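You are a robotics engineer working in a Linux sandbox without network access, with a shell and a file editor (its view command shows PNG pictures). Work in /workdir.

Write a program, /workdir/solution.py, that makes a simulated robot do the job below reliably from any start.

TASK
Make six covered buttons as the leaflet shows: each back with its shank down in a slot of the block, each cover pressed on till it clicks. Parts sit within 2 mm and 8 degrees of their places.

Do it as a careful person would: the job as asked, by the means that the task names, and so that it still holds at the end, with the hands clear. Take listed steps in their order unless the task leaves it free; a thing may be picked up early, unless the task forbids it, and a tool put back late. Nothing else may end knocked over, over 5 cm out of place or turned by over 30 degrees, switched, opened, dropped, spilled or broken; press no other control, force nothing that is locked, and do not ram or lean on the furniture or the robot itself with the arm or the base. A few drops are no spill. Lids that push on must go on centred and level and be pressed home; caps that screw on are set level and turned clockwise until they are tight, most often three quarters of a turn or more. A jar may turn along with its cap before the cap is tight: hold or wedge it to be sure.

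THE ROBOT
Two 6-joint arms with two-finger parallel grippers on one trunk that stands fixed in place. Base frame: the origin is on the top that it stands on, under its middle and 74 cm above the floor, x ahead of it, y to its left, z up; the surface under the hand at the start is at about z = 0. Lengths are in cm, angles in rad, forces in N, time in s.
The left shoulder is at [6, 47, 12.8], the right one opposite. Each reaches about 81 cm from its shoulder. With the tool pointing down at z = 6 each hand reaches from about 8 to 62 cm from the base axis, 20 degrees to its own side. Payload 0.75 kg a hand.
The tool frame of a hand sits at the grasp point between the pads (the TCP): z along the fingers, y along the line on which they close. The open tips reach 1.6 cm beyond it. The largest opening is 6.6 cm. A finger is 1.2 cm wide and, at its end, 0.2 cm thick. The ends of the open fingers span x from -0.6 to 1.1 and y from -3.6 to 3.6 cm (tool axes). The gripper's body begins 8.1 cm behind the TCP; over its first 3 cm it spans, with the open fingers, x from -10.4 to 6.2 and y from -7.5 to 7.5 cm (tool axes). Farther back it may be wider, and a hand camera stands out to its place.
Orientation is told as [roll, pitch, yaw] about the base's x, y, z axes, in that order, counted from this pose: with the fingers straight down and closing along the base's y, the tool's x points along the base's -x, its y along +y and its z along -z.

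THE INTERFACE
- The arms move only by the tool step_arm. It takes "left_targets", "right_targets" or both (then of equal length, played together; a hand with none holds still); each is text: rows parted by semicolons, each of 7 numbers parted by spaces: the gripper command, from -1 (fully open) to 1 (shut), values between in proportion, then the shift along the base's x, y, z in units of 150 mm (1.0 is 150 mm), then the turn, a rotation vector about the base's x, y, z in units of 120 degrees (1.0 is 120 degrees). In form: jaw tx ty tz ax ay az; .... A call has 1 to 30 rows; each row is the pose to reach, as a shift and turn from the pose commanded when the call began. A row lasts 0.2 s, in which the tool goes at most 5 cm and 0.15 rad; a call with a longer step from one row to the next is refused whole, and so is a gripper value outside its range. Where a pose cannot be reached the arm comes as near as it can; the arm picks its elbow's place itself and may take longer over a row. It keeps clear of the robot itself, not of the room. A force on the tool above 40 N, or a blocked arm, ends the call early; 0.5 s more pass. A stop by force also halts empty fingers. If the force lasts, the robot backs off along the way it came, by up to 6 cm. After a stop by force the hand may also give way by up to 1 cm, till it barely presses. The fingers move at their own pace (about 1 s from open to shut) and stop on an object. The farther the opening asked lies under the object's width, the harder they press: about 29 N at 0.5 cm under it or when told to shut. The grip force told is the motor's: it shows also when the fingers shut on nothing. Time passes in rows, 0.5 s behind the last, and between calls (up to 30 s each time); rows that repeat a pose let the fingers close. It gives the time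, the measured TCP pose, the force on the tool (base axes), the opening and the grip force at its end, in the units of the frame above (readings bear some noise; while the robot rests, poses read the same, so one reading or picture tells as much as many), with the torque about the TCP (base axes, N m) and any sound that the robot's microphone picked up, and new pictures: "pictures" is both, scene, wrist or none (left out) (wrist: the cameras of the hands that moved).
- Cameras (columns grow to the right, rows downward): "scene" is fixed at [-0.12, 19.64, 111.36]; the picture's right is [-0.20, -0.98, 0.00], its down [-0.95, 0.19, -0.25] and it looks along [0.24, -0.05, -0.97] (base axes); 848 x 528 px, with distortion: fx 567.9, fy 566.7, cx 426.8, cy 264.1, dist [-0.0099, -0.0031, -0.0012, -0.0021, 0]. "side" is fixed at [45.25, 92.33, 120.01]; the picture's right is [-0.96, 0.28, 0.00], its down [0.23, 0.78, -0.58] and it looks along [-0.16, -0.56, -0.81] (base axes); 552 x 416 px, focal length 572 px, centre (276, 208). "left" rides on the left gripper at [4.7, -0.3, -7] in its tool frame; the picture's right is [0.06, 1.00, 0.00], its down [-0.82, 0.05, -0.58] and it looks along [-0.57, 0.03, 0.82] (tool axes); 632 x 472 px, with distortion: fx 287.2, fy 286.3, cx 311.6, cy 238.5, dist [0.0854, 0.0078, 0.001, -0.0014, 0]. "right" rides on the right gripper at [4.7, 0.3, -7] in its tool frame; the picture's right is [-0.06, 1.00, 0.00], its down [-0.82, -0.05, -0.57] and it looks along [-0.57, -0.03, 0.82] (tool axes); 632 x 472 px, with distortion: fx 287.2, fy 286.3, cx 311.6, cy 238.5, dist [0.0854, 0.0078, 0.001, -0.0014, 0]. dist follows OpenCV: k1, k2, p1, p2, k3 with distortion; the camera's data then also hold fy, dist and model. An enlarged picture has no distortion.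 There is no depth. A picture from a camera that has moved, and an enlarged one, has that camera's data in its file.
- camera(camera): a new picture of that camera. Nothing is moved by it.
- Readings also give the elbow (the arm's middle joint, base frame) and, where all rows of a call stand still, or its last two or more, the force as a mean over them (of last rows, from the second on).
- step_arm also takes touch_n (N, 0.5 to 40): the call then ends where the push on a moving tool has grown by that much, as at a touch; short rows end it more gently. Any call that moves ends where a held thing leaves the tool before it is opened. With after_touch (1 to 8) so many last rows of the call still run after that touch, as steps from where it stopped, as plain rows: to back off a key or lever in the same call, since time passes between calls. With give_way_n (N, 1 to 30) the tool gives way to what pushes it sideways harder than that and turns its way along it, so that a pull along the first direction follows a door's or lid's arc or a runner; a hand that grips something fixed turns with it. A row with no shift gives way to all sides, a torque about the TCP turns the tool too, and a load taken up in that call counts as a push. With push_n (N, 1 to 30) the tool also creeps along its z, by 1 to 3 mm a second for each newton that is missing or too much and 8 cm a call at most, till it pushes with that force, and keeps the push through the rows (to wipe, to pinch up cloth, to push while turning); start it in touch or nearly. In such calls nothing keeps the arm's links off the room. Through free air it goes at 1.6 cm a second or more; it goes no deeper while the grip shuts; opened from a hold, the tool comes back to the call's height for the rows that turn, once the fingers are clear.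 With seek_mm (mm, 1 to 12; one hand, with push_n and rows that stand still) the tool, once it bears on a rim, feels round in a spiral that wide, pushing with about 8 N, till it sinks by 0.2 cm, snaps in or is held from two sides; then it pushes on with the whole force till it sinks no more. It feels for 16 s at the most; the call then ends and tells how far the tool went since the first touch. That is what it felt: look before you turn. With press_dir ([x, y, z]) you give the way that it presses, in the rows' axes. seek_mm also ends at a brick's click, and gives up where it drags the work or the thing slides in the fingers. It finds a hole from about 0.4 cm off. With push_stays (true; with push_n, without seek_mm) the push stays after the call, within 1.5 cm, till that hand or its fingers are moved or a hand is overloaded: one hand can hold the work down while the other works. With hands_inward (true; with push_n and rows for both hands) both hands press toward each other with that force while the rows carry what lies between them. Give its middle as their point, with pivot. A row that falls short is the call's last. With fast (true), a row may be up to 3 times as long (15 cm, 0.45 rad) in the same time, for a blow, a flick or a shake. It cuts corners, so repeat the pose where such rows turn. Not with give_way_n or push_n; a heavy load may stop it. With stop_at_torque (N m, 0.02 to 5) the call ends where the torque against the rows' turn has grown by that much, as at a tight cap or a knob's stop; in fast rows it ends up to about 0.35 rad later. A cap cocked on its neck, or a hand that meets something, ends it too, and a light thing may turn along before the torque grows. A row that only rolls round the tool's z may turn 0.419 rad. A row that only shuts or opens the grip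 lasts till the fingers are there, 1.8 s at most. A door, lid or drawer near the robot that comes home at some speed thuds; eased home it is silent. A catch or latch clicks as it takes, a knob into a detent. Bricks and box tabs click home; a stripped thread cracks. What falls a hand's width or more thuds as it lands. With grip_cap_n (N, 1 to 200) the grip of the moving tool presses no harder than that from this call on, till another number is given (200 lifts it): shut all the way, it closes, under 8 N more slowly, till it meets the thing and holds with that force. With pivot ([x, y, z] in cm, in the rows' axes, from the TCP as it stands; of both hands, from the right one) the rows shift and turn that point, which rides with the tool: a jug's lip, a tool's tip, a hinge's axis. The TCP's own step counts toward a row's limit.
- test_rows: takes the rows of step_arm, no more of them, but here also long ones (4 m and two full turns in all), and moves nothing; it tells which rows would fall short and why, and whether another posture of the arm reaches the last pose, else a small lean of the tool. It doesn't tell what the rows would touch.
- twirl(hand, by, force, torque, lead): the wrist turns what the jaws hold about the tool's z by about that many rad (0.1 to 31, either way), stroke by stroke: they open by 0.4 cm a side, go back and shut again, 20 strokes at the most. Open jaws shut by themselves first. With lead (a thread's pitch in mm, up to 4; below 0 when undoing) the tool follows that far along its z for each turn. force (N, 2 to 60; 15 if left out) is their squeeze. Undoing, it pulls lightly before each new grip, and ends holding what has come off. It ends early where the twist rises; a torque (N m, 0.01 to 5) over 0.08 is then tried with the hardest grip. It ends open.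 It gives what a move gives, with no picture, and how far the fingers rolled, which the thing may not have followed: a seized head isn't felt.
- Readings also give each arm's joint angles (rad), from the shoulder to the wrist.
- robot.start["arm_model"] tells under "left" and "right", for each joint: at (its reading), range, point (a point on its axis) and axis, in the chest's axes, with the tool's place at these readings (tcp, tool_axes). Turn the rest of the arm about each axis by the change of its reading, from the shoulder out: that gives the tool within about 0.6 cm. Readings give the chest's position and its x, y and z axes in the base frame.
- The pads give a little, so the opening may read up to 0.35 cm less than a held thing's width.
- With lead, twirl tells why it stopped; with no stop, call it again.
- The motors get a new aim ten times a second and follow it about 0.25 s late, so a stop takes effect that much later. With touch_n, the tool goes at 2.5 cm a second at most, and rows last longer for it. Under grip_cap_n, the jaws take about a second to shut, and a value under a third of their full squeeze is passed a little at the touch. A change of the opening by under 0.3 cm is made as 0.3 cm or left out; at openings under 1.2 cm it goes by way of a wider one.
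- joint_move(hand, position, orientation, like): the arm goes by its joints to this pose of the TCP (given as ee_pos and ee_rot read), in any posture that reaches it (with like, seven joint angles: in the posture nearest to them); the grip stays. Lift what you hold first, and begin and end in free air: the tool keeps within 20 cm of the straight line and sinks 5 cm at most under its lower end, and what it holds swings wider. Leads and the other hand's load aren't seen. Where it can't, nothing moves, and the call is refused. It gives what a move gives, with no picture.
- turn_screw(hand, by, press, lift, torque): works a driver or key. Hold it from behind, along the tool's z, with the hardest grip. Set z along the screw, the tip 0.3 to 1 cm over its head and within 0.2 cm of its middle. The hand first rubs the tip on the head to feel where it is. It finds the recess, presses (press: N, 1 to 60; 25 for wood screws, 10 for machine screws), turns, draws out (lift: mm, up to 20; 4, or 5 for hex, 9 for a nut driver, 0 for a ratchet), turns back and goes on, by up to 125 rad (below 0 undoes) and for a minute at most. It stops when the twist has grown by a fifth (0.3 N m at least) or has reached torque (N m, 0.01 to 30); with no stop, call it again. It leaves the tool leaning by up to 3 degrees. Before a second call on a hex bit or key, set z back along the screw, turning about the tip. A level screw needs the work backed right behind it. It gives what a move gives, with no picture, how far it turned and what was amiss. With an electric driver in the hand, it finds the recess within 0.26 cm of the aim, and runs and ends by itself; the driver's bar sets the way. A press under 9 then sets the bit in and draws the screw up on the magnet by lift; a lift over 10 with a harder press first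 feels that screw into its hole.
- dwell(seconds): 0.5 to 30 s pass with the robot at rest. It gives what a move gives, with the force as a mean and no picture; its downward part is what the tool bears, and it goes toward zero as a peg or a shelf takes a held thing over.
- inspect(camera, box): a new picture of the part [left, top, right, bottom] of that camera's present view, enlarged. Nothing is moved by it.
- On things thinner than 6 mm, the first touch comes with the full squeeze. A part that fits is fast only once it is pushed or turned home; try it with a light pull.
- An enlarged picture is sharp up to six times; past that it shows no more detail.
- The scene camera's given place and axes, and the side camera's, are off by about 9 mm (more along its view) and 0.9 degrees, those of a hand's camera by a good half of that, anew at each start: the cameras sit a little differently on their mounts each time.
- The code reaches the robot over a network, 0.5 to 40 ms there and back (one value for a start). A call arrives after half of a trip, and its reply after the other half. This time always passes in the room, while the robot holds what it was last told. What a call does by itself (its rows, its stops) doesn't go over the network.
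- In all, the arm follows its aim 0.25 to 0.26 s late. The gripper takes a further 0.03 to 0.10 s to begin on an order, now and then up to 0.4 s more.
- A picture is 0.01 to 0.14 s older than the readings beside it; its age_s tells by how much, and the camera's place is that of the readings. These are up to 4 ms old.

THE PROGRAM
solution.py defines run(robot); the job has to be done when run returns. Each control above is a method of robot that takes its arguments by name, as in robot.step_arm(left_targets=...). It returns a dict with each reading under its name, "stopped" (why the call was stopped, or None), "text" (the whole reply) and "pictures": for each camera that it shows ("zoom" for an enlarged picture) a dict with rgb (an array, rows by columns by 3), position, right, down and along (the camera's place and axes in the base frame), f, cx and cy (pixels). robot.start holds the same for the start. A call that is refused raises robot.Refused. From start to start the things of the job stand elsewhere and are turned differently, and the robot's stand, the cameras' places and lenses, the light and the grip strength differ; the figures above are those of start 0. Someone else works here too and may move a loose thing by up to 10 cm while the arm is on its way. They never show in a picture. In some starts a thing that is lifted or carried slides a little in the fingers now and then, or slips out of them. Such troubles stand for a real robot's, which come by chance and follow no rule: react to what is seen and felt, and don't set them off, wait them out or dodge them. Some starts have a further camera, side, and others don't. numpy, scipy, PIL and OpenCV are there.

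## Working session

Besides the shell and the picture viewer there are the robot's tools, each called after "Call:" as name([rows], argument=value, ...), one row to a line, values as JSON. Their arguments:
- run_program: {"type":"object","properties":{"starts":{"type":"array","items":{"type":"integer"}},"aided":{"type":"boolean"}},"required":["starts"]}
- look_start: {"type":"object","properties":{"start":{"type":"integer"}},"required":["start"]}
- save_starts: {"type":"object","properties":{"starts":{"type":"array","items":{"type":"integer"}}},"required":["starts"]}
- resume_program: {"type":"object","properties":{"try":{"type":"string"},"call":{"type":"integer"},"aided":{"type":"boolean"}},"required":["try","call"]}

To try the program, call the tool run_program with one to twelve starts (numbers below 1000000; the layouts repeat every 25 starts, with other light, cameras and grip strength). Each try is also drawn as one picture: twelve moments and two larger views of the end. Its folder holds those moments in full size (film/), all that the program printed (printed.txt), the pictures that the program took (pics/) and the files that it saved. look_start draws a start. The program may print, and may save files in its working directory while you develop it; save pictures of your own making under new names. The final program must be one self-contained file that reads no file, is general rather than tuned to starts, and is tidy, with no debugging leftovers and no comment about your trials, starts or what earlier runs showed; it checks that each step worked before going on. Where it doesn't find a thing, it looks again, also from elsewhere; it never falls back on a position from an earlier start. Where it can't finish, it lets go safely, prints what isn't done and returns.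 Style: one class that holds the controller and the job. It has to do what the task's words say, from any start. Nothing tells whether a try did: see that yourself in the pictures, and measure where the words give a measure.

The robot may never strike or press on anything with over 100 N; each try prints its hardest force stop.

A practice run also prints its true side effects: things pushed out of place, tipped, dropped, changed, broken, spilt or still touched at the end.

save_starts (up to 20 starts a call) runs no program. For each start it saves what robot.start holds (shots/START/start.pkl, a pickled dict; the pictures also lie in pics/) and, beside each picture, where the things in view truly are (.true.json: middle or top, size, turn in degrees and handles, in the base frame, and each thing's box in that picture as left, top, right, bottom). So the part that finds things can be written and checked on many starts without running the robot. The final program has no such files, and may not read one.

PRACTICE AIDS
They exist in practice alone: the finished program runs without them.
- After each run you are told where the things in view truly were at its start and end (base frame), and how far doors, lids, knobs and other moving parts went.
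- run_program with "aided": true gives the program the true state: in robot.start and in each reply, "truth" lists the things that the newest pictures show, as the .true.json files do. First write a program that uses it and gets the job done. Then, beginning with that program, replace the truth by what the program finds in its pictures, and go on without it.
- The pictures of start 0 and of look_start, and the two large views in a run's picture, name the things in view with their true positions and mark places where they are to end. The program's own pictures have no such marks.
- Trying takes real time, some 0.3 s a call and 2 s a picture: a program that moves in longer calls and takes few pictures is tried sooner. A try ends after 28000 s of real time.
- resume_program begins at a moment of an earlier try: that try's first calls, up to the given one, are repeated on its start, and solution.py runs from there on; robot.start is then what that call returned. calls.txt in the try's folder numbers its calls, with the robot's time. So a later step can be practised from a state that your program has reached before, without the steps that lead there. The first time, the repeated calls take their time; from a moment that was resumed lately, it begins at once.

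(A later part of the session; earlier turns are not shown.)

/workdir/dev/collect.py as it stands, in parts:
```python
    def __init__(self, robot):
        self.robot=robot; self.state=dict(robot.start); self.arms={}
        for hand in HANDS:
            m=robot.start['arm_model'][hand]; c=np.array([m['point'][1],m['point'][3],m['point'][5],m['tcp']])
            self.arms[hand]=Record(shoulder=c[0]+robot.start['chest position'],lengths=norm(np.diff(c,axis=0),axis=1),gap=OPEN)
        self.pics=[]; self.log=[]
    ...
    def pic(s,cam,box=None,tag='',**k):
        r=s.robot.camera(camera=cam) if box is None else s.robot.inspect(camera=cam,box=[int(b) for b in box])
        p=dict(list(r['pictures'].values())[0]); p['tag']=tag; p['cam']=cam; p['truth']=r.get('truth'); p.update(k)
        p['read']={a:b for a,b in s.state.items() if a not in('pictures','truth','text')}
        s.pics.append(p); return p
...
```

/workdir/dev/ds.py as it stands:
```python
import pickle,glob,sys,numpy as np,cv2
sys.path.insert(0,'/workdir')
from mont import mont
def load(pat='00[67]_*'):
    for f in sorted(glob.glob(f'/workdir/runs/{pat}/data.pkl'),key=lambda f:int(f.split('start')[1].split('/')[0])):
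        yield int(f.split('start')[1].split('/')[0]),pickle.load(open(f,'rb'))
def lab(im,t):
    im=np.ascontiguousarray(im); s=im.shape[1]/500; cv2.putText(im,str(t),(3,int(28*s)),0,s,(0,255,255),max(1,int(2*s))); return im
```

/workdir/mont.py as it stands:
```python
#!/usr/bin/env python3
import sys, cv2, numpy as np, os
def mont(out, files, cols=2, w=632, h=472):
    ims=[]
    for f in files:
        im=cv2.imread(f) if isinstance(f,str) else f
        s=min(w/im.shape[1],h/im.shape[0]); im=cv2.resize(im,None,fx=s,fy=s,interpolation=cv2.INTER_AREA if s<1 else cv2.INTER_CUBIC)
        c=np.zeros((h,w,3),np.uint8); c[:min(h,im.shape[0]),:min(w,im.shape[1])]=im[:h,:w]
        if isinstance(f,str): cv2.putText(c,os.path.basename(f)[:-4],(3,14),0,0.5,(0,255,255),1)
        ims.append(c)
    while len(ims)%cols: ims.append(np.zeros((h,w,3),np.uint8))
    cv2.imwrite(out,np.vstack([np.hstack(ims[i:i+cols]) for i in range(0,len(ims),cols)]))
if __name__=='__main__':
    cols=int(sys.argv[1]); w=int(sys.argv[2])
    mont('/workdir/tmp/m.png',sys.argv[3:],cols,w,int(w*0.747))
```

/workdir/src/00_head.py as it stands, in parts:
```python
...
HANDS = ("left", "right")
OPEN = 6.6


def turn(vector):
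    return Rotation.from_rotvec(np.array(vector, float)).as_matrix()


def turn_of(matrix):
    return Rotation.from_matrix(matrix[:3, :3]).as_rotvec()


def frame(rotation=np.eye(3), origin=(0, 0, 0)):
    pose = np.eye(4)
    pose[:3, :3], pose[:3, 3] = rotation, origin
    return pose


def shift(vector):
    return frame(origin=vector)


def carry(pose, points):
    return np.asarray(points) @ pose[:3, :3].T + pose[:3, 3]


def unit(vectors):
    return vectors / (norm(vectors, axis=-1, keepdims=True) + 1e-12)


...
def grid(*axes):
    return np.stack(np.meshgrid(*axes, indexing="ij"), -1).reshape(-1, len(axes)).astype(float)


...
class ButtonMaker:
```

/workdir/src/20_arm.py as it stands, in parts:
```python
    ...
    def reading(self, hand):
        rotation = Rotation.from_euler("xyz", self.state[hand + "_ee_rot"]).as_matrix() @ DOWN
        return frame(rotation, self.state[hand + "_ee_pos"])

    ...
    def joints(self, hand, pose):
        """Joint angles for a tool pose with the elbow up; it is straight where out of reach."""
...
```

View /workdir/tmp/m.png

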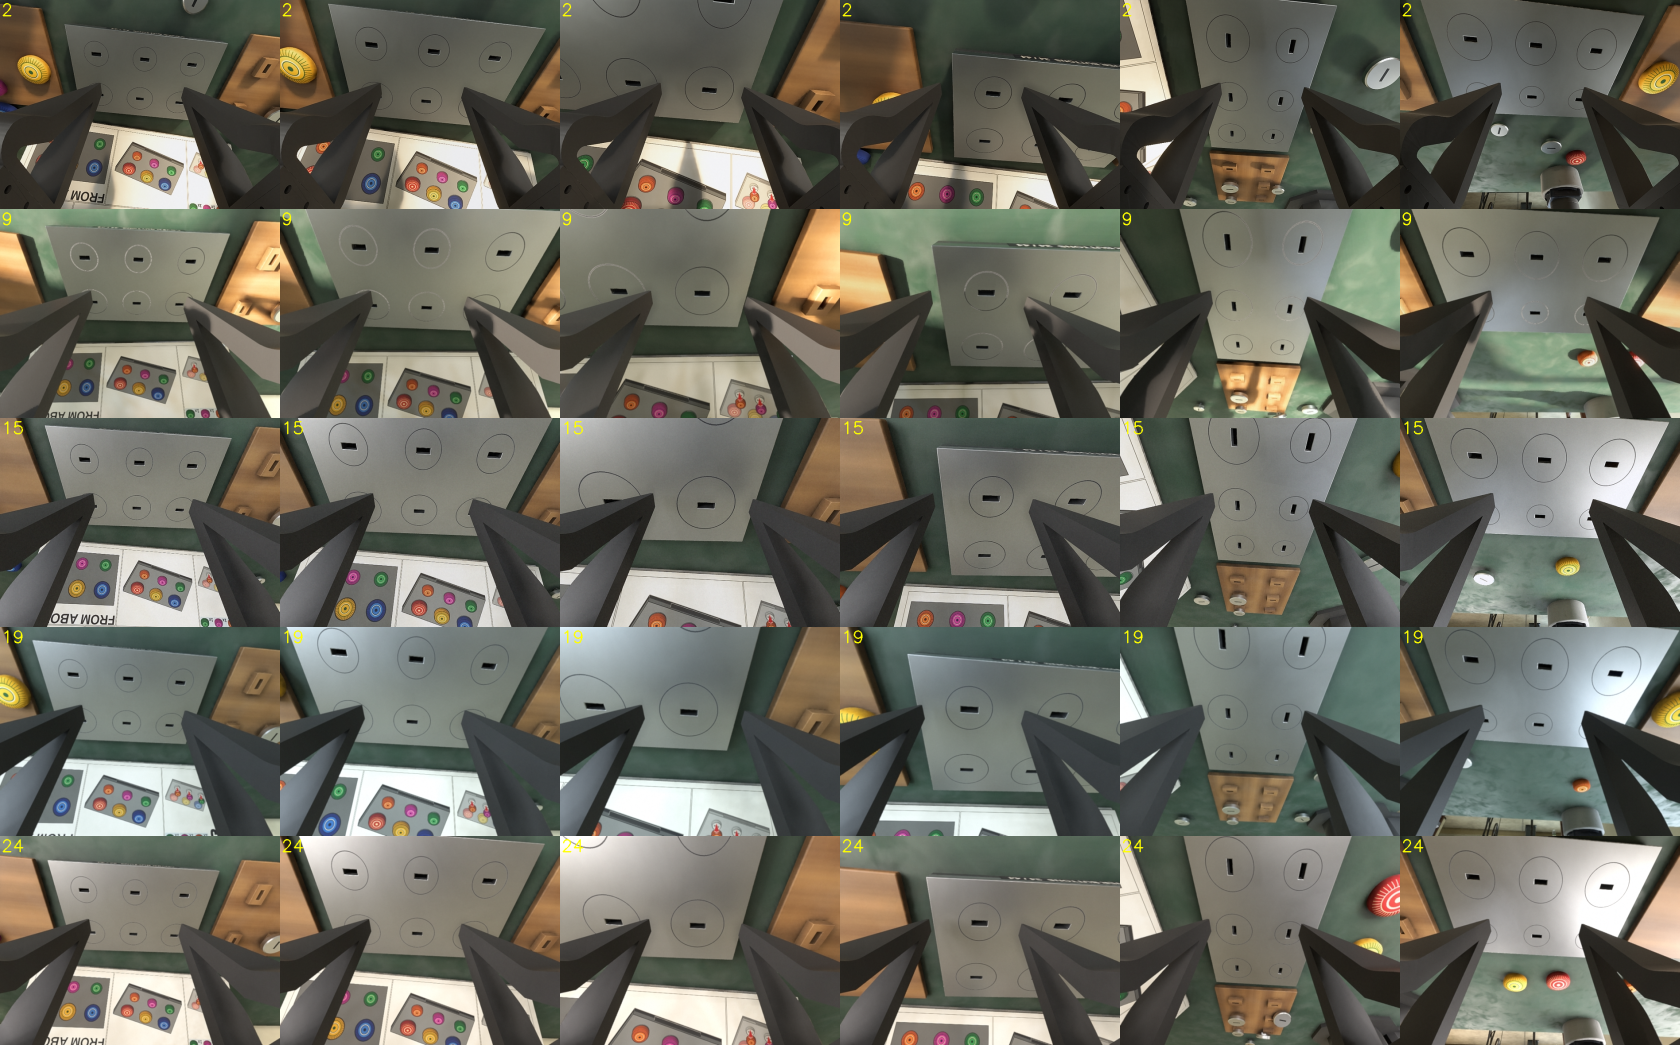

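View /workdir/tmp/m2.png

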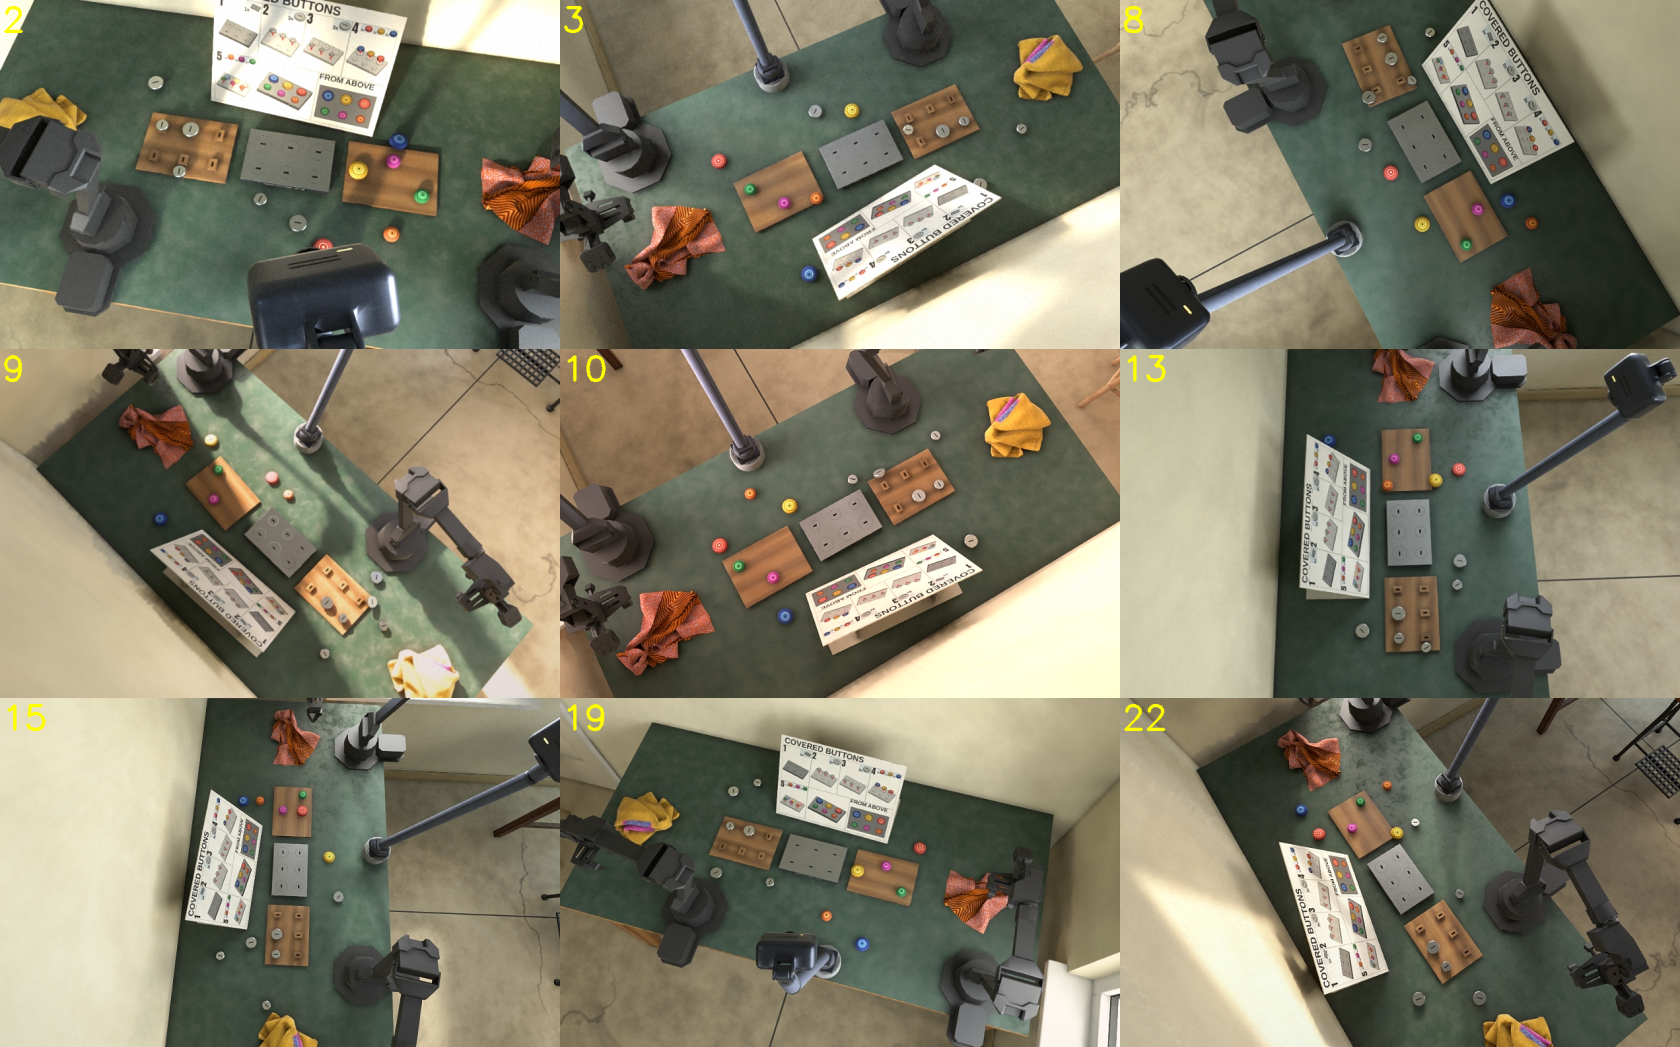

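```bash
cd /workdir && cat > src/10_pictures.py <<'E'
    # ------------------------------------------------------------------ pictures

    def as_view(self, picture, hand=None):
        rgb = picture["rgb"].astype(np.float32)
        view = Record(rgb=cv2.GaussianBlur(rgb, (0, 0), 0.8), size=np.array(rgb.shape[1::-1]),
                      focal=np.array([picture["f"], picture.get("fy", picture["f"])]),
                      centre=np.array([picture["cx"], picture["cy"]]),
                      lens=picture.get("dist", np.zeros(5)), hand=hand)
        view.clear = np.zeros(rgb.shape[:2], np.float32)
        view.clear[3:-3, 3:-3] = 1
        if hand:
            view.reading = self.reading(hand)
            view.pose = self.where(hand) @ self.arms[hand].camera
            self.hide_fingers(view)
        else:
            axes = np.column_stack([picture["right"], picture["down"], picture["along"]])
            view.pose = self.scene_error @ frame(axes, picture["position"])
        return view

    def look(self, camera, box=None):
        """A picture without distortion of the whole view or of a box of it."""
        size = np.array(self.robot.start["pictures"][camera]["rgb"].shape[1::-1])
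        box = [0, 0, *size] if box is None else np.clip(box, 0, np.tile(size, 2))
        reply = self.robot.inspect(camera=camera, box=[int(value) for value in box])
        return self.as_view(reply["pictures"]["zoom"], camera if camera in HANDS else None)

    @staticmethod
    def project(view, points):
        """Pixels of points that are given in the camera's frame."""
        depth = np.maximum(points[..., 2], 0.05)
        x, y = points[..., 0] / depth, points[..., 1] / depth
        k1, k2, p1, p2, _ = view.lens
        square = np.minimum(x * x + y * y, 3.0)
        gain = 1 + square * (k1 + square * k2)
        bent = np.stack([x * gain + 2 * p1 * x * y + p2 * (square + 2 * x * x),
                         y * gain + 2 * p2 * x * y + p1 * (square + 2 * y * y)], -1)
        return view.centre + view.focal * bent

    def pixels(self, view, points):
        """Pixels of points that are given in the base frame."""
        return self.project(view, carry(inv(view.pose), points))

    @staticmethod
    def sample(image, pixels):
        flat = pixels.reshape(-1, pixels.shape[-2], 2).astype(np.float32)
        values = [cv2.remap(image, flat[i:i + 30000], None, cv2.INTER_LINEAR)
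                  for i in range(0, len(flat), 30000)]
        return np.concatenate(values).reshape(pixels.shape[:-1] + image.shape[2:])

    def hide(self, view, points):
        """Marks what lies behind the hull of these points (camera's frame) as not to be used."""
        corners = np.clip(self.project(view, points), -9000, 9000).astype(np.int32)
        cv2.fillConvexPoly(view.clear, cv2.convexHull(corners), 0)

    def hide_fingers(self, view):
        inner = self.state[view.hand + "_finger_gap"] / 2 - 0.12
        wedge = np.array([[0.7, 0, 1.7], [0.7, 0.5, 1.7], [-0.7, 0, 1.7], [2.5, 0, -5], [-1.9, 0, -5],
                          [2.5, 2.5, -5], [2.5, 9, -5], [-9, 9, -5], [-9, 0, -5]]) + inner * Y
        for side in (-1, 1):
            self.hide(view, carry(inv(self.arms[view.hand].camera), wedge * [1, side, 1]))

    def plan_view(self, view, low, high, height, scale):
        """The picture laid onto a level plane: rows go along x and columns along y."""
        xs, ys = (np.arange(low[i], high[i], 1 / scale) for i in (0, 1))
        pixels = self.pixels(view, grid(xs, ys, [height])).reshape(len(xs), len(ys), 2)
        return Record(rgb=self.sample(view.rgb, pixels), clear=self.sample(view.clear, pixels) > 0.99,
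                      low=np.array(low[:2], float), scale=scale, height=height)

    # ------------------------------------------------------------------ outlines and their fit

    @staticmethod
    def stroke(start, end, count, kind=EDGE):
        """Outline rows hold a point, the line's direction there and its kind or printed width."""
        start, end = np.array(start, float), np.array(end, float)
        points = start + (end - start) * ((np.arange(count) + 1) / (count + 1))[:, None]
        return np.column_stack([points, np.tile(unit(end - start), (count, 1)), np.full(count, kind)])

    def rectangle(self, middle, half_x, half_y, spacing):
        corners = np.array([[1, -1, 0], [1, 1, 0], [-1, 1, 0], [-1, -1, 0]]) * [half_x, half_y, 0] + middle
        return np.vstack([self.stroke(a, b, max(2, int(norm(b - a) / spacing)))
                          for a, b in zip(corners, np.roll(corners, -1, 0))])

    @staticmethod
    def circle(middle, radius, count, kind=EDGE):
        angles = np.linspace(0, 2 * np.pi, count, endpoint=False)
        out = np.column_stack([np.cos(angles), np.sin(angles), 0 * angles])
        return np.column_stack([middle + radius * out, np.cross(Z, out), np.full(count, kind)])

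    def silhouette(self, profile, eye, count):
        """Where rays from the eye graze a round part with this profile of radii and heights."""
        rows = self.circle(0, 1, count)
        spread = (profile[:, 0] - (rows[:, :3] @ eye)[:, None]) / np.maximum(eye[2] - profile[:, 1], 0.1)
        radius, height = profile[spread.argmax(1)].T
        rows[:, :3] = rows[:, :3] * radius[:, None] + height[:, None] * Z
        return rows

    def trace(self, view, pose, outline):
        """Pixels of an outline at this pose in the camera's frame, and their outward normals."""
        pixels = self.project(view, carry(pose, outline[:, :3]))
        ahead = self.project(view, carry(pose, outline[:, :3] + 0.01 * outline[:, 3:6]))
        return pixels, unit(ahead - pixels)[:, ::-1] * [-1, 1]

    def match_edges(self, view, pose, outline, reach):
        """For each outline point, the picture's edge across it within reach, and how clear it is."""
        pixels, across = self.trace(view, pose, outline)
        kinds = outline[:, 6]
        beside = outline[:, :3] + np.maximum(kinds, 0)[:, None] * np.cross(outline[:, 3:6], Z)
        widths = np.abs(np.sum((self.project(view, carry(pose, beside)) - pixels) * across, 1))
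        flank = np.where(kinds > 0, 0.7 * widths + 1.5, 1.0)[:, None, None] * across[:, None]
        steps = np.arange(-reach - 0.5, reach + 0.6, 0.5)
        strip = pixels[:, None] + steps[:, None] * across[:, None]
        inner, middle, outer = (self.sample(view.rgb, strip + side * flank) for side in (-1, 0, 1))
        slope = norm(outer - inner, axis=-1)
        ridge = norm(middle - (outer + inner) / 2, axis=-1) - 0.3 * slope
        response = np.where(kinds[:, None] > 0, ridge, slope) / (middle.mean((1, 2))[:, None] + 40)
        response *= (self.sample(view.clear, strip) > 0.99) & (self.sample(view.clear, pixels)[:, None] > 0.99)
        before, peak, after = response[:, :-2], response[:, 1:-1], response[:, 2:]
        strength = np.where((peak > before) & (peak >= after) & (np.minimum(before, after) > 0), peak, 0)
        merit = strength * np.exp(-0.5 * (steps[1:-1] / reach) ** 2)
        passed = np.cumsum(strength > 0.08, 1) - (strength > 0.08)
        merit[(kinds[:, None] == FIRST_EDGE) & (passed > 0)] = 0
        best = np.arange(len(outline)), merit.argmax(1)
        bend = np.minimum(before[best] - 2 * peak[best] + after[best], -1e-9)
        offset = steps[1:-1][best[1]] + np.clip(0.25 * (before[best] - after[best]) / bend, -0.5, 0.5)
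        return pixels + offset[:, None] * across, across, np.clip((strength[best] - 0.025) / 0.06, 0, 1)

    def fit(self, view, pose, outline_for, reaches, doubt=(2.0, 0.5)):
        """Moves a pose (camera's frame) till its outline lies on the picture's edges.

        outline_for gives the outline as seen from a point; doubt is how far, in cm and rad, the
        first pose may be off. Gives the pose, the share of the outline met and its covariance.
        """
        first, stiffness = pose, np.diag(np.repeat(doubt, 3) ** -2.0)
        for reach in reaches:
            outline = outline_for(inv(pose)[:3, 3])
            edges, across, weights = self.match_edges(view, pose, outline, reach)
            noise = max(0.5, reach / 5)
            for _ in range(4):
                points = carry(pose, outline[:, :3])
                pixels = self.project(view, points)
                misses = np.sum((edges - pixels) * across, 1)
                slopes = np.stack([np.sum((self.project(view, points + 1e-3 * axis) - pixels) * across, 1)
                                   for axis in (X, Y, Z)], 1) * 1e3
                jacobian = np.hstack([slopes, np.cross(points - pose[:3, 3], slopes)])
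                trust = weights / (noise**2 + misses**2)
                covariance = inv(jacobian.T @ (jacobian * trust[:, None]) + stiffness)
                gone = np.r_[pose[:3, 3] - first[:3, 3], turn_of(pose @ inv(first))]
                step = covariance @ (jacobian.T @ (trust * misses) - stiffness @ gone)
                pose = frame(turn(step[3:]) @ pose[:3, :3], pose[:3, 3] + step[:3])
        shown = self.sample(view.clear, pixels) > 0.99
        met = np.sum(weights * np.exp(-0.5 * misses**2))
        return Record(pose=pose, share=met / max(shown.sum(), 20), shown=shown.mean(), covariance=covariance)

    def edge_score(self, view, poses, outline, flank):
        """How well an outline lies on edges at each of many like poses in the camera's frame."""
        _, across = self.trace(view, poses[len(poses) // 2], outline)
        points = outline[:, :3] @ poses[:, :3, :3].transpose(0, 2, 1) + poses[:, None, :3, 3]
        pixels = self.project(view, points)
        shade = np.log(view.rgb + 12)
        sides = [self.sample(shade, pixels + side * flank * across) for side in (-1, 1)]
        contrast = norm(sides[0] - sides[1], axis=-1) * (np.minimum(*sides).min(-1) > 2.4)
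        return np.mean(contrast / (contrast + 0.3), 1)

E
python3 - <<'E'
import re
s=open('/workdir/src/00_head.py').read()
s=s.replace('OPEN = 6.6\n','OPEN = 6.6\nEDGE, FIRST_EDGE = 0.0, -1.0\n')
open('/workdir/src/00_head.py','w').write(s)
E
cat > dev/lib.py <<'E'
import glob,sys
sys.path.insert(0,'/workdir/dev')
from ds import *
exec(compile(''.join(open(f).read() for f in sorted(glob.glob('/workdir/src/*.py'))),'/workdir/tmp/all.py','exec'))
open('/workdir/tmp/all.py','w').write(''.join(open(f).read() for f in sorted(glob.glob('/workdir/src/*.py'))))
np.set_printoptions(precision=3,suppress=True,linewidth=170)
def draw(m,view,pose,outline,im=None,col=(0,0,255),r=1):
    if im is None: im=np.ascontiguousarray(view.rgb[:,:,::-1]).astype('uint8')
    for q in m.trace(view,pose,outline)[0]:
        if np.all(abs(q)<5000): cv2.circle(im,(int(round(q[0])),int(round(q[1]))),r,col,-1)
    return im
E
cat > dev/meas_finger3.py <<'E'
from lib import *
m=ButtonMaker.__new__(ButtonMaker); m.scene_error=np.eye(4)
def outl(sh):
    w,y0,a,b,c=sh; o=[]
    for s in(-1,1):
        o+=[m.stroke([w,s*y0,1.6],[w+4*a,s*(y0+4*b),-2.4],20),m.stroke([w,s*3.3,1.6],[-w,s*3.3,1.6],12),m.stroke([-w,s*3.3,1.6],[-w-6*c,s*3.3,-4.4],24)]
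    return np.vstack(o)
R=Rotation.from_matrix(np.array([[.06,.9982,0],[-.817,.0495,-.5745],[-.5735,.034,.8185]])).as_matrix().T
cam=frame(R,[4.4,-.3,-7]); sh=np.array([.55,3.4,.26,.2,.168]); V=[]
for s,d in load():
    for i in (1,7):
        p=[p for p in d['pics'] if p['tag']=='block'][i]; v=m.as_view(p)
        g=grid(np.arange(-1.1,1.11,.06),np.arange(-1.1,1.11,.06),np.arange(-1.8,1.81,.15))
        P=np.tile(inv(cam),(len(g),1,1)); P[:,:3,3]+=g
        v.T=P[m.edge_score(v,P,outl(sh)[::2],2.5).argmax()]; v.s=s; V.append(v)
for it in range(4):
    for v in V:
        f=m.fit(v,v.T,lambda e:outl(sh),[6,3,2],(1,.006)); v.T=f.pose; v.f=f; v.m=m.match_edges(v,v.T,outl(sh),4)
    def F(z):
        out=[]
        for i,v in enumerate(V):
            x=z[5+6*i:11+6*i]; T=frame(turn(x[3:])@v.T[:3,:3],v.T[:3,3]+x[:3]); r=((m.trace(v,T,outl(z[:5]))[0]-v.m[0])*v.m[1]).sum(1)*v.m[2]/.3
            out+=[np.sign(r)*np.sqrt(np.log1p(r*r)),turn_of(T@cam)/.006]
        return np.concatenate(out)
    from scipy.sparse import lil_matrix
    n=115; S=lil_matrix((n*len(V),5+6*len(V))); S[:,:5]=1
    for i in range(len(V)): S[n*i:n*i+n,5+6*i:11+6*i]=1
    z=least_squares(F,np.r_[sh,np.zeros(6*len(V))],jac_sparsity=S,x_scale='jac',max_nfev=20).x; sh=z[:5]; print(sh,np.median(abs(F(z))))
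    for i,v in enumerate(V): x=z[5+6*i:11+6*i]; v.T=frame(turn(x[3:])@v.T[:3,:3],v.T[:3,3]+x[:3])
for v in V: print(v.s,inv(v.T)[:3,3],np.degrees(turn_of(v.T@cam)),round(v.f.share,2))
print(np.mean([inv(v.T)[:3,3] for v in V],0))
E
cd dev; time python3 meas_finger3.py
```

```text
[0.515 3.368 0.25  0.269 0.173] 0.43087933267071377
[0.514 3.375 0.244 0.291 0.173] 0.4099834545660578
[0.515 3.37  0.245 0.285 0.173] 0.4013718061554636
[0.514 3.376 0.245 0.286 0.173] 0.40465711010084915
2 [ 5.057 -0.599 -8.042] [-0.672  0.163 -0.164] 0.87
2 [ 5.065 -0.604 -8.034] [-0.61   0.145 -0.158] 0.88
3 [ 3.841 -0.418 -7.022] [0.843 0.813 0.492] 0.94
3 [ 3.84  -0.417 -7.027] [0.832 0.828 0.497] 0.94
8 [ 4.415 -0.138 -6.306] [-0.316  0.1   -0.001] 0.96
8 [ 4.416 -0.141 -6.307] [-0.309  0.08  -0.   ] 0.94
9 [ 4.494 -0.289 -6.766] [-0.433  0.18   0.414] 0.91
9 [ 4.498 -0.276 -6.747] [-0.379  0.277  0.442] 0.94
10 [ 4.305 -0.334 -7.475] [-0.248  0.183  0.518] 0.94
10 [ 4.31  -0.346 -7.484] [-0.211  0.145  0.567] 0.88
13 [ 4.689 -0.695 -7.519] [0.269 0.308 0.422] 0.94
13 [ 4.695 -0.699 -7.521] [0.301 0.309 0.442] 0.88
15 [ 4.112 -0.442 -6.678] [0.364 0.666 0.302] 0.96
15 [ 4.115 -0.439 -6.674] [0.397 0.695 0.314] 0.94
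19 [ 4.18   0.019 -6.356] [ 0.417 -0.161 -0.114] 0.94
19 [ 4.186  0.035 -6.353] [ 0.477 -0.033 -0.086] 0.9
22 [ 3.678  0.231 -6.101] [ 0.735 -0.899  0.545] 0.92
22 [ 3.676  0.241 -6.102] [ 0.713 -0.82   0.564] 0.89
24 [ 4.657 -0.058 -7.128] [-0.879  0.13  -0.256] 0.94
24 [ 4.675 -0.108 -7.123] [-0.723 -0.104 -0.214] 0.9
[ 4.345 -0.274 -6.938]
real	0m13.431s
user	0m12.735s
sys	0m1.328s
```

```bash
cd /workdir && python3 - <<'E'
s=open('/workdir/src/00_head.py').read()
s=s.replace('OPEN = 6.6\n','''OPEN = 6.6
TIPS = np.array([0.33, 0.0, 1.6])
BLOCK_HALF, BLOCK_TOP = np.array([6.72, 10.47]), 2.0
SLOTS = np.array([[x, y, 0.0] for x in (3.1, -3.5) for y in (6.8, 0.0, -6.8)])
''')
open('/workdir/src/00_head.py','w').write(s)
E
cat > src/12_things.py <<'E'
    # ------------------------------------------------------------------ fingers, block, leaflet

    def find_fingers(self, view):
        """The camera's true place on the hand, from the edges of the open fingers; or None."""
        strokes = []
        for side in (-1, 1):
            near, far = TIPS + [0.514, side * OPEN / 2, 0], TIPS + [-0.514, side * OPEN / 2, 0]
            strokes += [self.stroke(near + [0, side * 0.076, 0], near + [0.98, side * 1.22, -4], 20),
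                        self.stroke(near, far, 12), self.stroke(far, far + [-1.04, 0, -6], 24)]
        outline = np.vstack(strokes)
        whole = Record(**{**vars(view), "clear": np.ones_like(view.clear)})
        offsets = grid(np.arange(-1.2, 1.21, 0.06), np.arange(-1.2, 1.21, 0.06), np.arange(-2.1, 2.11, 0.15))
        poses = np.tile(inv(self.arms[view.hand].camera), (len(offsets), 1, 1))
        poses[:, :3, 3] += offsets
        best = poses[self.edge_score(whole, poses, outline[::2], 2.5).argmax()]
        fitted = self.fit(whole, best, lambda eye: outline, (6, 3, 2), (1.0, 0.006))
        return inv(fitted.pose) if fitted.share > 0.6 else None

    @staticmethod
    def darkness(plan):
        """How much darker than its surroundings each narrow mark of a plan view is, from 0 to 1."""
        grey = plan.rgb.mean(2)
        size = int(0.55 * plan.scale) * 2 + 1
        ground = cv2.morphologyEx(grey, cv2.MORPH_CLOSE, cv2.getStructuringElement(cv2.MORPH_ELLIPSE, (size, size)))
        return (ground - grey) / (ground + 25) * plan.clear

    def find_block(self, view, low, high):
        """The rough pose of the empty block within an area, from the pattern of its slots."""
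        plan = self.plan_view(view, np.subtract(low, 9), np.add(high, 9), BLOCK_TOP, 8)
        tint = np.ptp(cv2.blur(plan.rgb, (9, 9)), axis=2) / (cv2.blur(plan.rgb, (9, 9)).max(2) + 10)
        marks = cv2.GaussianBlur(self.darkness(plan) * (tint < 0.4), (0, 0), 1.5)
        marks = cv2.GaussianBlur(cv2.dilate(marks, np.ones((5, 5))), (0, 0), 2.0)
        marks -= 1.5 * cv2.blur(self.darkness(plan), (33, 33))
        places = grid(np.arange(low[0], high[0], 0.2), np.arange(low[1], high[1], 0.2))
        best, pose = 0.0, None
        for yaw in np.radians(np.arange(-45, 46, 3)):
            slots = places[:, None] + (SLOTS @ turn(yaw * Z).T)[:, :2]
            scores = self.sample(marks, ((slots - plan.low) * plan.scale)[..., ::-1]).mean(1)
            if scores.max() > best:
                best, pose = scores.max(), frame(turn(yaw * Z), [*places[scores.argmax()], BLOCK_TOP])
        return pose if best > 0.03 else None

    def block_outline(self, rings=True):
        rows = [self.rectangle(0, *BLOCK_HALF, 0.3)]
        for slot in SLOTS:
            rows.append(self.rectangle(slot, 0.27, 0.67, 0.25))
            if rings:
                rows.append(self.circle(slot, 2.173 if slot[0] > 0 else 1.672, 48, 0.055))
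        return np.vstack(rows)

E
cat >> dev/lib.py <<'E'
def maker(d):
    m=ButtonMaker.__new__(ButtonMaker); m.scene_error=np.eye(4); st=d['start']; m.state=dict(st); m.arms={}; m.robot=Record(start=st)
    for hand in HANDS:
        a=st['arm_model'][hand]; c=np.array([a['point'][1],a['point'][3],a['point'][5],a['tcp']]); p=st['pictures'][hand]
        cam=inv(m.reading(hand))@frame(Rotation.from_matrix(np.column_stack([p['right'],p['down'],p['along']])).as_matrix(),p['position'])
        m.arms[hand]=Record(shoulder=c[0]+st['chest position'],lengths=norm(np.diff(c,axis=0),axis=1),gap=OPEN,camera=cam,offsets=np.zeros(6))
    m.where=m.reading
    return m
def getview(m,p):
    m.state.update(p['read']); return m.as_view(p,p['cam'] if p['cam'] in HANDS else None)
E
cat > dev/meas_kin.py <<'E'
from lib import *
out={}
for s,d in load():
    m=maker(d); P=[p for p in d['pics'] if p['tag']=='block']; B=shift(P[0]['block']+2*Z)
    sv=getview(m,[p for p in d['pics'] if p['tag']=='scene'][0]); b=m.find_block(sv,[18,-10],[44,35])
    print('start',s,'scene block err',None if b is None else (b[:3,3]-B[:3,3],np.degrees(turn_of(b))[2].round()),m.arms['left'].camera[:3,3],m.arms['right'].camera[:3,3])
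    m.arms['left'].camera=m.find_fingers(getview(m,P[1]))
    out[s]=[]
    for p in P:
        v=getview(m,p); b=m.find_block(v,B[:2,3]-3,B[:2,3]+3)
        T=inv(v.pose)@b
        f=m.fit(v,T,lambda e:m.block_outline(False),[24,16,10,6],(1,.06)); f=m.fit(v,f.pose,lambda e:m.block_outline(),[5,3,2],(1,.06))
        true=B@inv(f.pose)@inv(m.arms['left'].camera)
        out[s].append((v.reading,true,f.share))
        if s in(2,9,22): print('  ',round(f.share,2),round(f.shown,2),true[:3,3]-v.reading[:3,3],np.degrees(turn_of(true@inv(v.reading))).round(1),np.degrees(m.joints('left',true)-m.joints('left',v.reading)).round(2))
    print('  shares',np.round([o[2] for o in out[s]],2))
pickle.dump(out,open('/workdir/tmp/kin.pkl','wb'))
E
cd dev; time python3 meas_kin.py
```

```text
start 2 scene block err (array([1.1, 1.2, 0. ]), np.float64(0.0)) [ 4.554 -0.306 -6.834] [ 4.838  0.157 -6.945]
   0.95 0.77 [-0.511 -0.77   0.065] [-2.  -1.3  2.2] [-1.25 -0.71  0.92  0.36 -2.57 -3.5 ]
   0.93 0.72 [-0.49  -0.746  0.058] [-2.1 -1.5  2.1] [-1.19 -0.86  1.24  0.39 -2.9  -3.48]
   0.94 0.32 [-0.357 -0.741  0.047] [-1.6 -2.1  2.3] [-1.33 -0.93  1.34  0.68 -2.97 -3.98]
   0.9 0.38 [-0.525 -0.738  0.023] [-2.  -1.6  2.2] [-1.13 -0.97  1.73  0.6  -3.23 -3.48]
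   0.54 0.43 [-0.267 -0.567  0.157] [-5.9  5.9  0.9] [ 2.6  -1.2   2.15 -8.42 -3.58  4.93]
   0.91 0.59 [-0.404 -0.861  0.052] [-1.9 -1.7  2.3] [-1.55 -0.58  0.76  0.7  -2.67 -4.17]
   0.91 0.75 [-0.751 -0.818  0.082] [-2.7 -0.8  1.5] [-1.43 -0.48  0.78  0.71 -2.13 -4.04]
   0.94 0.78 [-0.445 -0.782 -0.028] [-1.6 -0.7  2. ] [-0.86 -0.19  0.34 -0.15 -1.82 -2.82]
   0.94 0.72 [-0.443 -0.682  0.026] [-2.9 -1.3  2.2] [-0.73 -1.38  2.   -0.62 -3.8  -2.68]
   0.93 0.7 [-0.331 -0.685  0.019] [-2.4 -0.2  2.2] [-0.32 -0.67  1.05 -1.25 -2.56 -2.03]
   0.43 0.66 [ 0.858 -1.394  1.875] [-1.8  8.5  5. ] [ 5.89  2.22 -5.99 -8.84  5.03  3.61]
   0.75 0.98 [-0.339 -0.656 -0.103] [-2.7 -2.2  2.3] [-1.26 -1.86  1.93 -0.43 -3.58 -3.38]
   0.93 0.71 [-0.484 -0.71   0.044] [-2.1 -1.4  2. ] [-1.12 -0.9   1.31  0.27 -2.91 -3.28]
  shares [0.95 0.93 0.94 0.9  0.54 0.91 0.91 0.94 0.94 0.93 0.43 0.75 0.93]
start 3 scene block err (array([-1.5,  0.6,  0. ]), np.float64(0.0)) [ 4.738 -0.302 -7.082] [ 4.843  0.166 -6.975]
  shares [0.93 0.94 0.14 0.94 0.92 0.94 0.93 0.88 0.95 0.95 0.76 0.8  0.94]
start 8 scene block err (array([0.9, 1.4, 0. ]), np.float64(0.0)) [ 4.708 -0.334 -7.047] [ 4.849  0.133 -6.955]
  shares [0.93 0.93 0.93 0.92 0.56 0.59 0.48 0.95 0.96 0.94 0.4  0.93 0.93]
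start 9 scene block err (array([ 1.3, -2.8,  0. ]), np.float64(0.0)) [ 4.697 -0.32  -7.061] [ 4.882  0.144 -6.933]
   0.87 0.83 [-0.122 -0.516 -0.21 ] [-0.1 -3.3 -1.8] [-1.96 -0.73  1.4   2.53 -2.87 -1.01]
   0.83 0.64 [-0.164 -0.515 -0.162] [-0.  -3.3 -1.8] [-1.93 -0.75  1.49  2.75 -2.96 -1.31]
   0.9 0.27 [-0.098 -0.388 -0.134] [ 0.4 -3.6 -1.9] [-1.83 -1.13  2.02  2.84 -3.55 -1.46]
   0.85 0.3 [-0.214 -0.529 -0.211] [-0.1 -3.3 -1.8] [-1.69 -0.75  1.77  2.76 -3.24 -1.06]
   0.81 0.47 [-0.22  -0.613 -0.234] [-0.3 -3.2 -1.8] [-1.87 -0.33  1.09  2.86 -2.73 -1.5 ]
   0.88 0.51 [-0.096 -0.422 -0.154] [ 0.  -3.4 -2. ] [-2.08 -0.89  1.55  2.82 -3.09 -1.66]
   0.86 0.7 [-0.392 -0.789  0.028] [-0.3 -2.8 -2.5] [-2.26 -0.39  1.14  3.38 -2.14 -2.13]
   0.77 0.78 [-0.15  -0.584 -0.178] [ 0.1 -2.4 -1.8] [-1.57 -0.18  0.68  2.05 -1.94 -0.64]
   0.77 0.71 [-0.092 -0.405 -0.159] [-0.7 -3.  -1.8] [-1.37 -1.15  1.92  1.73 -3.48 -0.37]
   0.76 0.65 [-0.041 -0.439 -0.166] [-0.4 -2.4 -1.8] [-1.17 -0.6   1.19  1.45 -2.58  0.15]
   0.77 0.74 [-0.05  -0.548 -0.27 ] [-0.7 -3.4 -1.9] [-2.72 -0.61  1.13  2.64 -2.9  -1.83]
   0.78 0.97 [ 0.05  -0.12  -0.144] [ 0.4 -3.2 -1.5] [-1.38 -1.69  1.74  1.49 -2.9  -0.3 ]
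   0.85 0.66 [-0.155 -0.538 -0.187] [ 0.  -3.4 -1.9] [-2.   -0.74  1.51  2.8  -2.98 -1.38]
  shares [0.87 0.83 0.9  0.85 0.81 0.88 0.86 0.77 0.77 0.76 0.77 0.78 0.85]
start 10 scene block err (array([-0.5,  0.6,  0. ]), np.float64(0.0)) [ 4.718 -0.313 -7.076] [ 4.849  0.172 -6.945]
  shares [0.93 0.94 0.29 0.96 0.91 0.91 0.94 0.94 0.94 0.94 0.83 0.87 0.93]
start 13 scene block err (array([-2.3, -0. ,  0. ]), np.float64(0.0)) [ 4.71  -0.329 -7.077] [ 4.855  0.17  -6.97 ]
  shares [0.95 0.96 0.41 0.94 0.53 0.93 0.94 0.95 0.96 0.94 0.37 0.92 0.94]
start 15 scene block err (array([0.3, 0.8, 0. ]), np.float64(0.0)) [ 4.667 -0.346 -7.073] [ 4.849  0.167 -6.945]
  shares [0.93 0.95 0.32 0.93 0.92 0.93 0.94 0.95 0.95 0.95 0.86 0.9  0.94]
start 19 scene block err (array([-1.3, -1. ,  0. ]), np.float64(0.0)) [ 4.705 -0.322 -7.095] [ 4.842  0.176 -6.964]
  shares [0.9  0.92 0.92 0.94 0.9  0.91 0.92 0.82 0.83 0.94 0.72 0.71 0.92]
start 22 scene block err (array([-1.1,  1. ,  0. ]), np.float64(0.0)) [ 4.709 -0.311 -7.056] [ 4.981  0.163 -6.889]
   0.87 0.82 [ 0.205  0.055 -0.31 ] [ 0.7 -0.9 -1.5] [-0.31  0.28  0.26  1.17 -0.62  0.82]
   0.94 0.59 [ 0.121  0.054 -0.285] [ 0.7 -0.9 -1.5] [-0.4   0.22  0.3   1.26 -0.63  0.54]
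   0.94 0.24 [ 0.066  0.113 -0.201] [ 0.6 -0.7 -1.8] [-0.29  0.04  0.39  1.09 -0.68  0.91]
   0.34 0.27 [ 0.156  0.074 -0.277] [  3.9  -2.7 -15.8] [-1.87  0.7  -0.45  5.2   0.48 11.82]
   0.91 0.46 [ 0.137  0.049 -0.396] [ 0.7 -1.1 -1.6] [-0.41  0.37  0.26  1.42 -0.69  0.56]
   0.93 0.48 [ 0.118  0.112 -0.274] [ 0.7 -0.7 -1.9] [-0.32  0.31  0.24  1.2  -0.58  0.86]
   0.93 0.58 [ 0.092 -0.105 -0.169] [ 0.7 -1.  -2. ] [-0.42  0.2   0.33  1.3  -0.75  0.75]
   0.83 0.7 [ 0.12  -0.022 -0.293] [ 0.6 -2.2 -1.4] [-0.9  -0.24  1.02  2.28 -1.73 -0.42]
   0.95 0.7 [ 0.153  0.064 -0.237] [ 2.2 -0.8 -1.5] [-0.94  0.87 -0.67  2.38  0.75 -0.45]
   0.92 0.6 [ 0.128 -0.008 -0.293] [ 2.2 -2.3 -1.5] [-1.47  0.31  0.16  3.41 -0.58 -1.29]
   0.85 0.78 [ 0.339  0.097 -0.36 ] [ 1.  -0.8 -1.5] [-0.2   0.73  0.09  1.31 -0.48  0.78]
   0.89 0.96 [ 0.087  0.13  -0.214] [ 2.4 -0.2 -1.3] [-1.57  0.61 -0.08  2.49  0.05 -1.12]
   0.94 0.58 [ 0.162  0.059 -0.277] [ 0.8 -0.9 -1.5] [-0.37  0.29  0.19  1.27 -0.52  0.63]
  shares [0.87 0.94 0.94 0.34 0.91 0.93 0.93 0.83 0.95 0.92 0.85 0.89 0.94]
start 24 scene block err (array([-2.3, -0.6,  0. ]), np.float64(-3.0)) [ 4.709 -0.324 -7.078] [ 4.851  0.183 -6.95 ]
  shares [0.9  0.93 0.94 0.94 0.88 0.91 0.93 0.86 0.87 0.94 0.65 0.73 0.92]
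real	0m14.824s
user	0m14.482s
sys	0m2.012s
```

```bash
cd /workdir && cat > src/14_parts.py <<'E'
    # ------------------------------------------------------------------ backs and covers

    def spot_dashes(self, plan):
        """Level poses at dark dashes on a plain grey ground, as on the top of a back."""
        labels, count = ndimage.label(self.darkness(plan) > 0.22)
        around = np.array([[x, y, 0] for x in (-0.5, 0.5) for y in (-0.7, -0.25, 0.25, 0.7)])
        for index, box in enumerate(ndimage.find_objects(labels), 1):
            points = (np.argwhere(labels[box] == index) + [box[0].start, box[1].start]) / plan.scale + plan.low
            if not 0.12 < len(points) / plan.scale**2 < 1.1:
                continue
            spread, axes = np.linalg.eigh(np.cov(points.T))
            width, length = np.sqrt(12 * np.abs(spread))
            if not (1.0 < length < 2.3 and width < min(0.6, length / 2.5)):
                continue
            pose = frame(turn(np.arctan2(-axes[0, 1], axes[1, 1]) * Z), [*points.mean(0), plan.height])
            ground = self.sample(plan.rgb, ((carry(pose, around)[:, :2] - plan.low) * plan.scale)[:, ::-1])
            colour = np.median(ground, 0)
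            plain = np.median(norm(ground - colour, axis=1)) < 0.2 * colour.max()
            if plain and np.ptp(colour) < 0.36 * colour.max() and colour.max() > 40:
                yield pose

    @staticmethod
    def spot_rings(plan):
        """Level poses at the middles of concentric rings, as on the top of a cover."""
        along_x, along_y = np.gradient(np.log(plan.rgb + 12), axis=(0, 1))
        grain = ((along_x + 1j * along_y) ** 2).sum(2) * plan.clear
        grain /= np.abs(grain) + (0.45 / plan.scale) ** 2
        span = np.arange(-int(1.2 * plan.scale), int(1.2 * plan.scale) + 1) / plan.scale
        offset = span[:, None] + 1j * span
        band = (np.abs(offset) > 0.15) & (np.abs(offset) < 1.1)
        kernel = np.exp(2j * np.angle(offset)) * band / band.sum()
        score = sum(cv2.filter2D(part(grain).astype(np.float32), -1, part(kernel).astype(np.float32))
                    for part in (np.real, np.imag))
        peaks = (score > 0.27) & (score == ndimage.maximum_filter(score, int(2.5 * plan.scale)))
        for peak in np.argwhere(peaks):
            yield shift([*(peak / plan.scale + plan.low), plan.height])

E
cat > dev/meas_parts.py <<'E'
from lib import *
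import sys
from scipy.sparse import lil_matrix
rots=[]
for s in range(25):
    m=maker({'start':pickle.load(open(f'/workdir/shots/{s}/start.pkl','rb'))}); rots.append([np.r_[np.degrees(turn_of(m.arms[h].camera)),m.arms[h].camera[:3,3]] for h in HANDS])
print(np.median(rots,0),np.std(rots,0))
V=[]
for s,d in load():
    m=maker(d)
    for h in HANDS: 
        c=[m.find_fingers(getview(m,p)) for p in [p for p in d['pics'] if p['cam']==h and p['tag'] in('block','part')][1:3]]
        m.arms[h].camera=[x for x in c if x is not None][0]
    for p in d['pics']:
        if p['tag']!='partzoom': continue
        v=getview(m,p); t=p['part']; c=np.array(t['centre']); top=c[2]+t['size'][2]/2
        plan=m.plan_view(v,c-4,c+4,top,12)
        f=list((m.spot_dashes if 'back' in t['name'] else m.spot_rings)(plan))
        if len(f)!=1: print(s,t['name'],c,len(f)); continue
        v.T=inv(v.pose)@f[0]; v.t=t; v.s=s; V.append(v)
pickle.dump(V,open('/workdir/tmp/partviews.pkl','wb'))
ims=[]
for col in('blue','yellow','red','green','pink','orange'):
    for v in [v for v in V if v.t['name'].startswith(col) and v.t['centre'][0]<42][:2]:
        R=v.t['size'][0]/2
        f=m.fit(v,v.T,lambda e:m.circle(0,.45*R,60,.06*R),[12,6,3,2],(1,.1))
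        g=grid(np.linspace(0,2*np.pi,50),np.arange(0,1,.001)); P=np.c_[R*g[:,1]*np.cos(g[:,0]),R*g[:,1]*np.sin(g[:,0]),0*g[:,0]]
        ims.append(m.sample(v.rgb,m.project(v,carry(f.pose,P)).reshape(50,1000,2))[:,:,::-1].astype('uint8'))
im=np.vstack(ims); im[:,::100]=0; cv2.imwrite('/workdir/tmp/m.png',im)
E
cd dev; time python3 meas_parts.py
```

```text
[[-28.071 -26.431  83.61    4.701  -0.325  -7.076]
 [-26.836 -28.517  90.21    4.849   0.17   -6.953]] [[0.062 0.079 0.054 0.038 0.017 0.05 ]
 [0.07  0.063 0.054 0.042 0.019 0.029]]
2 small button back [21.3 34.   1.6] 2
2 green button cover [ 24.7 -23.2   1.5] 2
2 pink button cover [ 32.7 -16.    1.5] 2
8 small button back [39.2 32.2  1.5] 2
8 orange button cover [ 49.7 -22.2   0.7] 2
8 blue button cover [ 47.  -13.2   0.7] 2
9 large button back [19.9 50.3  0.8] 2
9 blue button cover [ 56.5 -16.1   0.7] 2
10 small button back [23.  24.3  0.8] 2
10 blue button cover [ 49.2 -13.3   0.7] 2
13 blue button cover [ 54.3 -23.8   0.7] 2
15 blue button cover [ 54.3 -19.7   0.7] 2
19 red button cover [ 47.9 -20.9   0.7] 2
19 yellow button cover [33.3 -1.9  1.5] 2
22 blue button cover [ 49.3 -22.8   0.7] 2
22 red button cover [ 48.7 -11.    0.7] 2
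24 large button back [37.7 39.   1.6] 2
24 blue button cover [ 51.1 -27.8   0.7] 2
real	0m21.895s
user	0m18.141s
sys	0m5.272s
```

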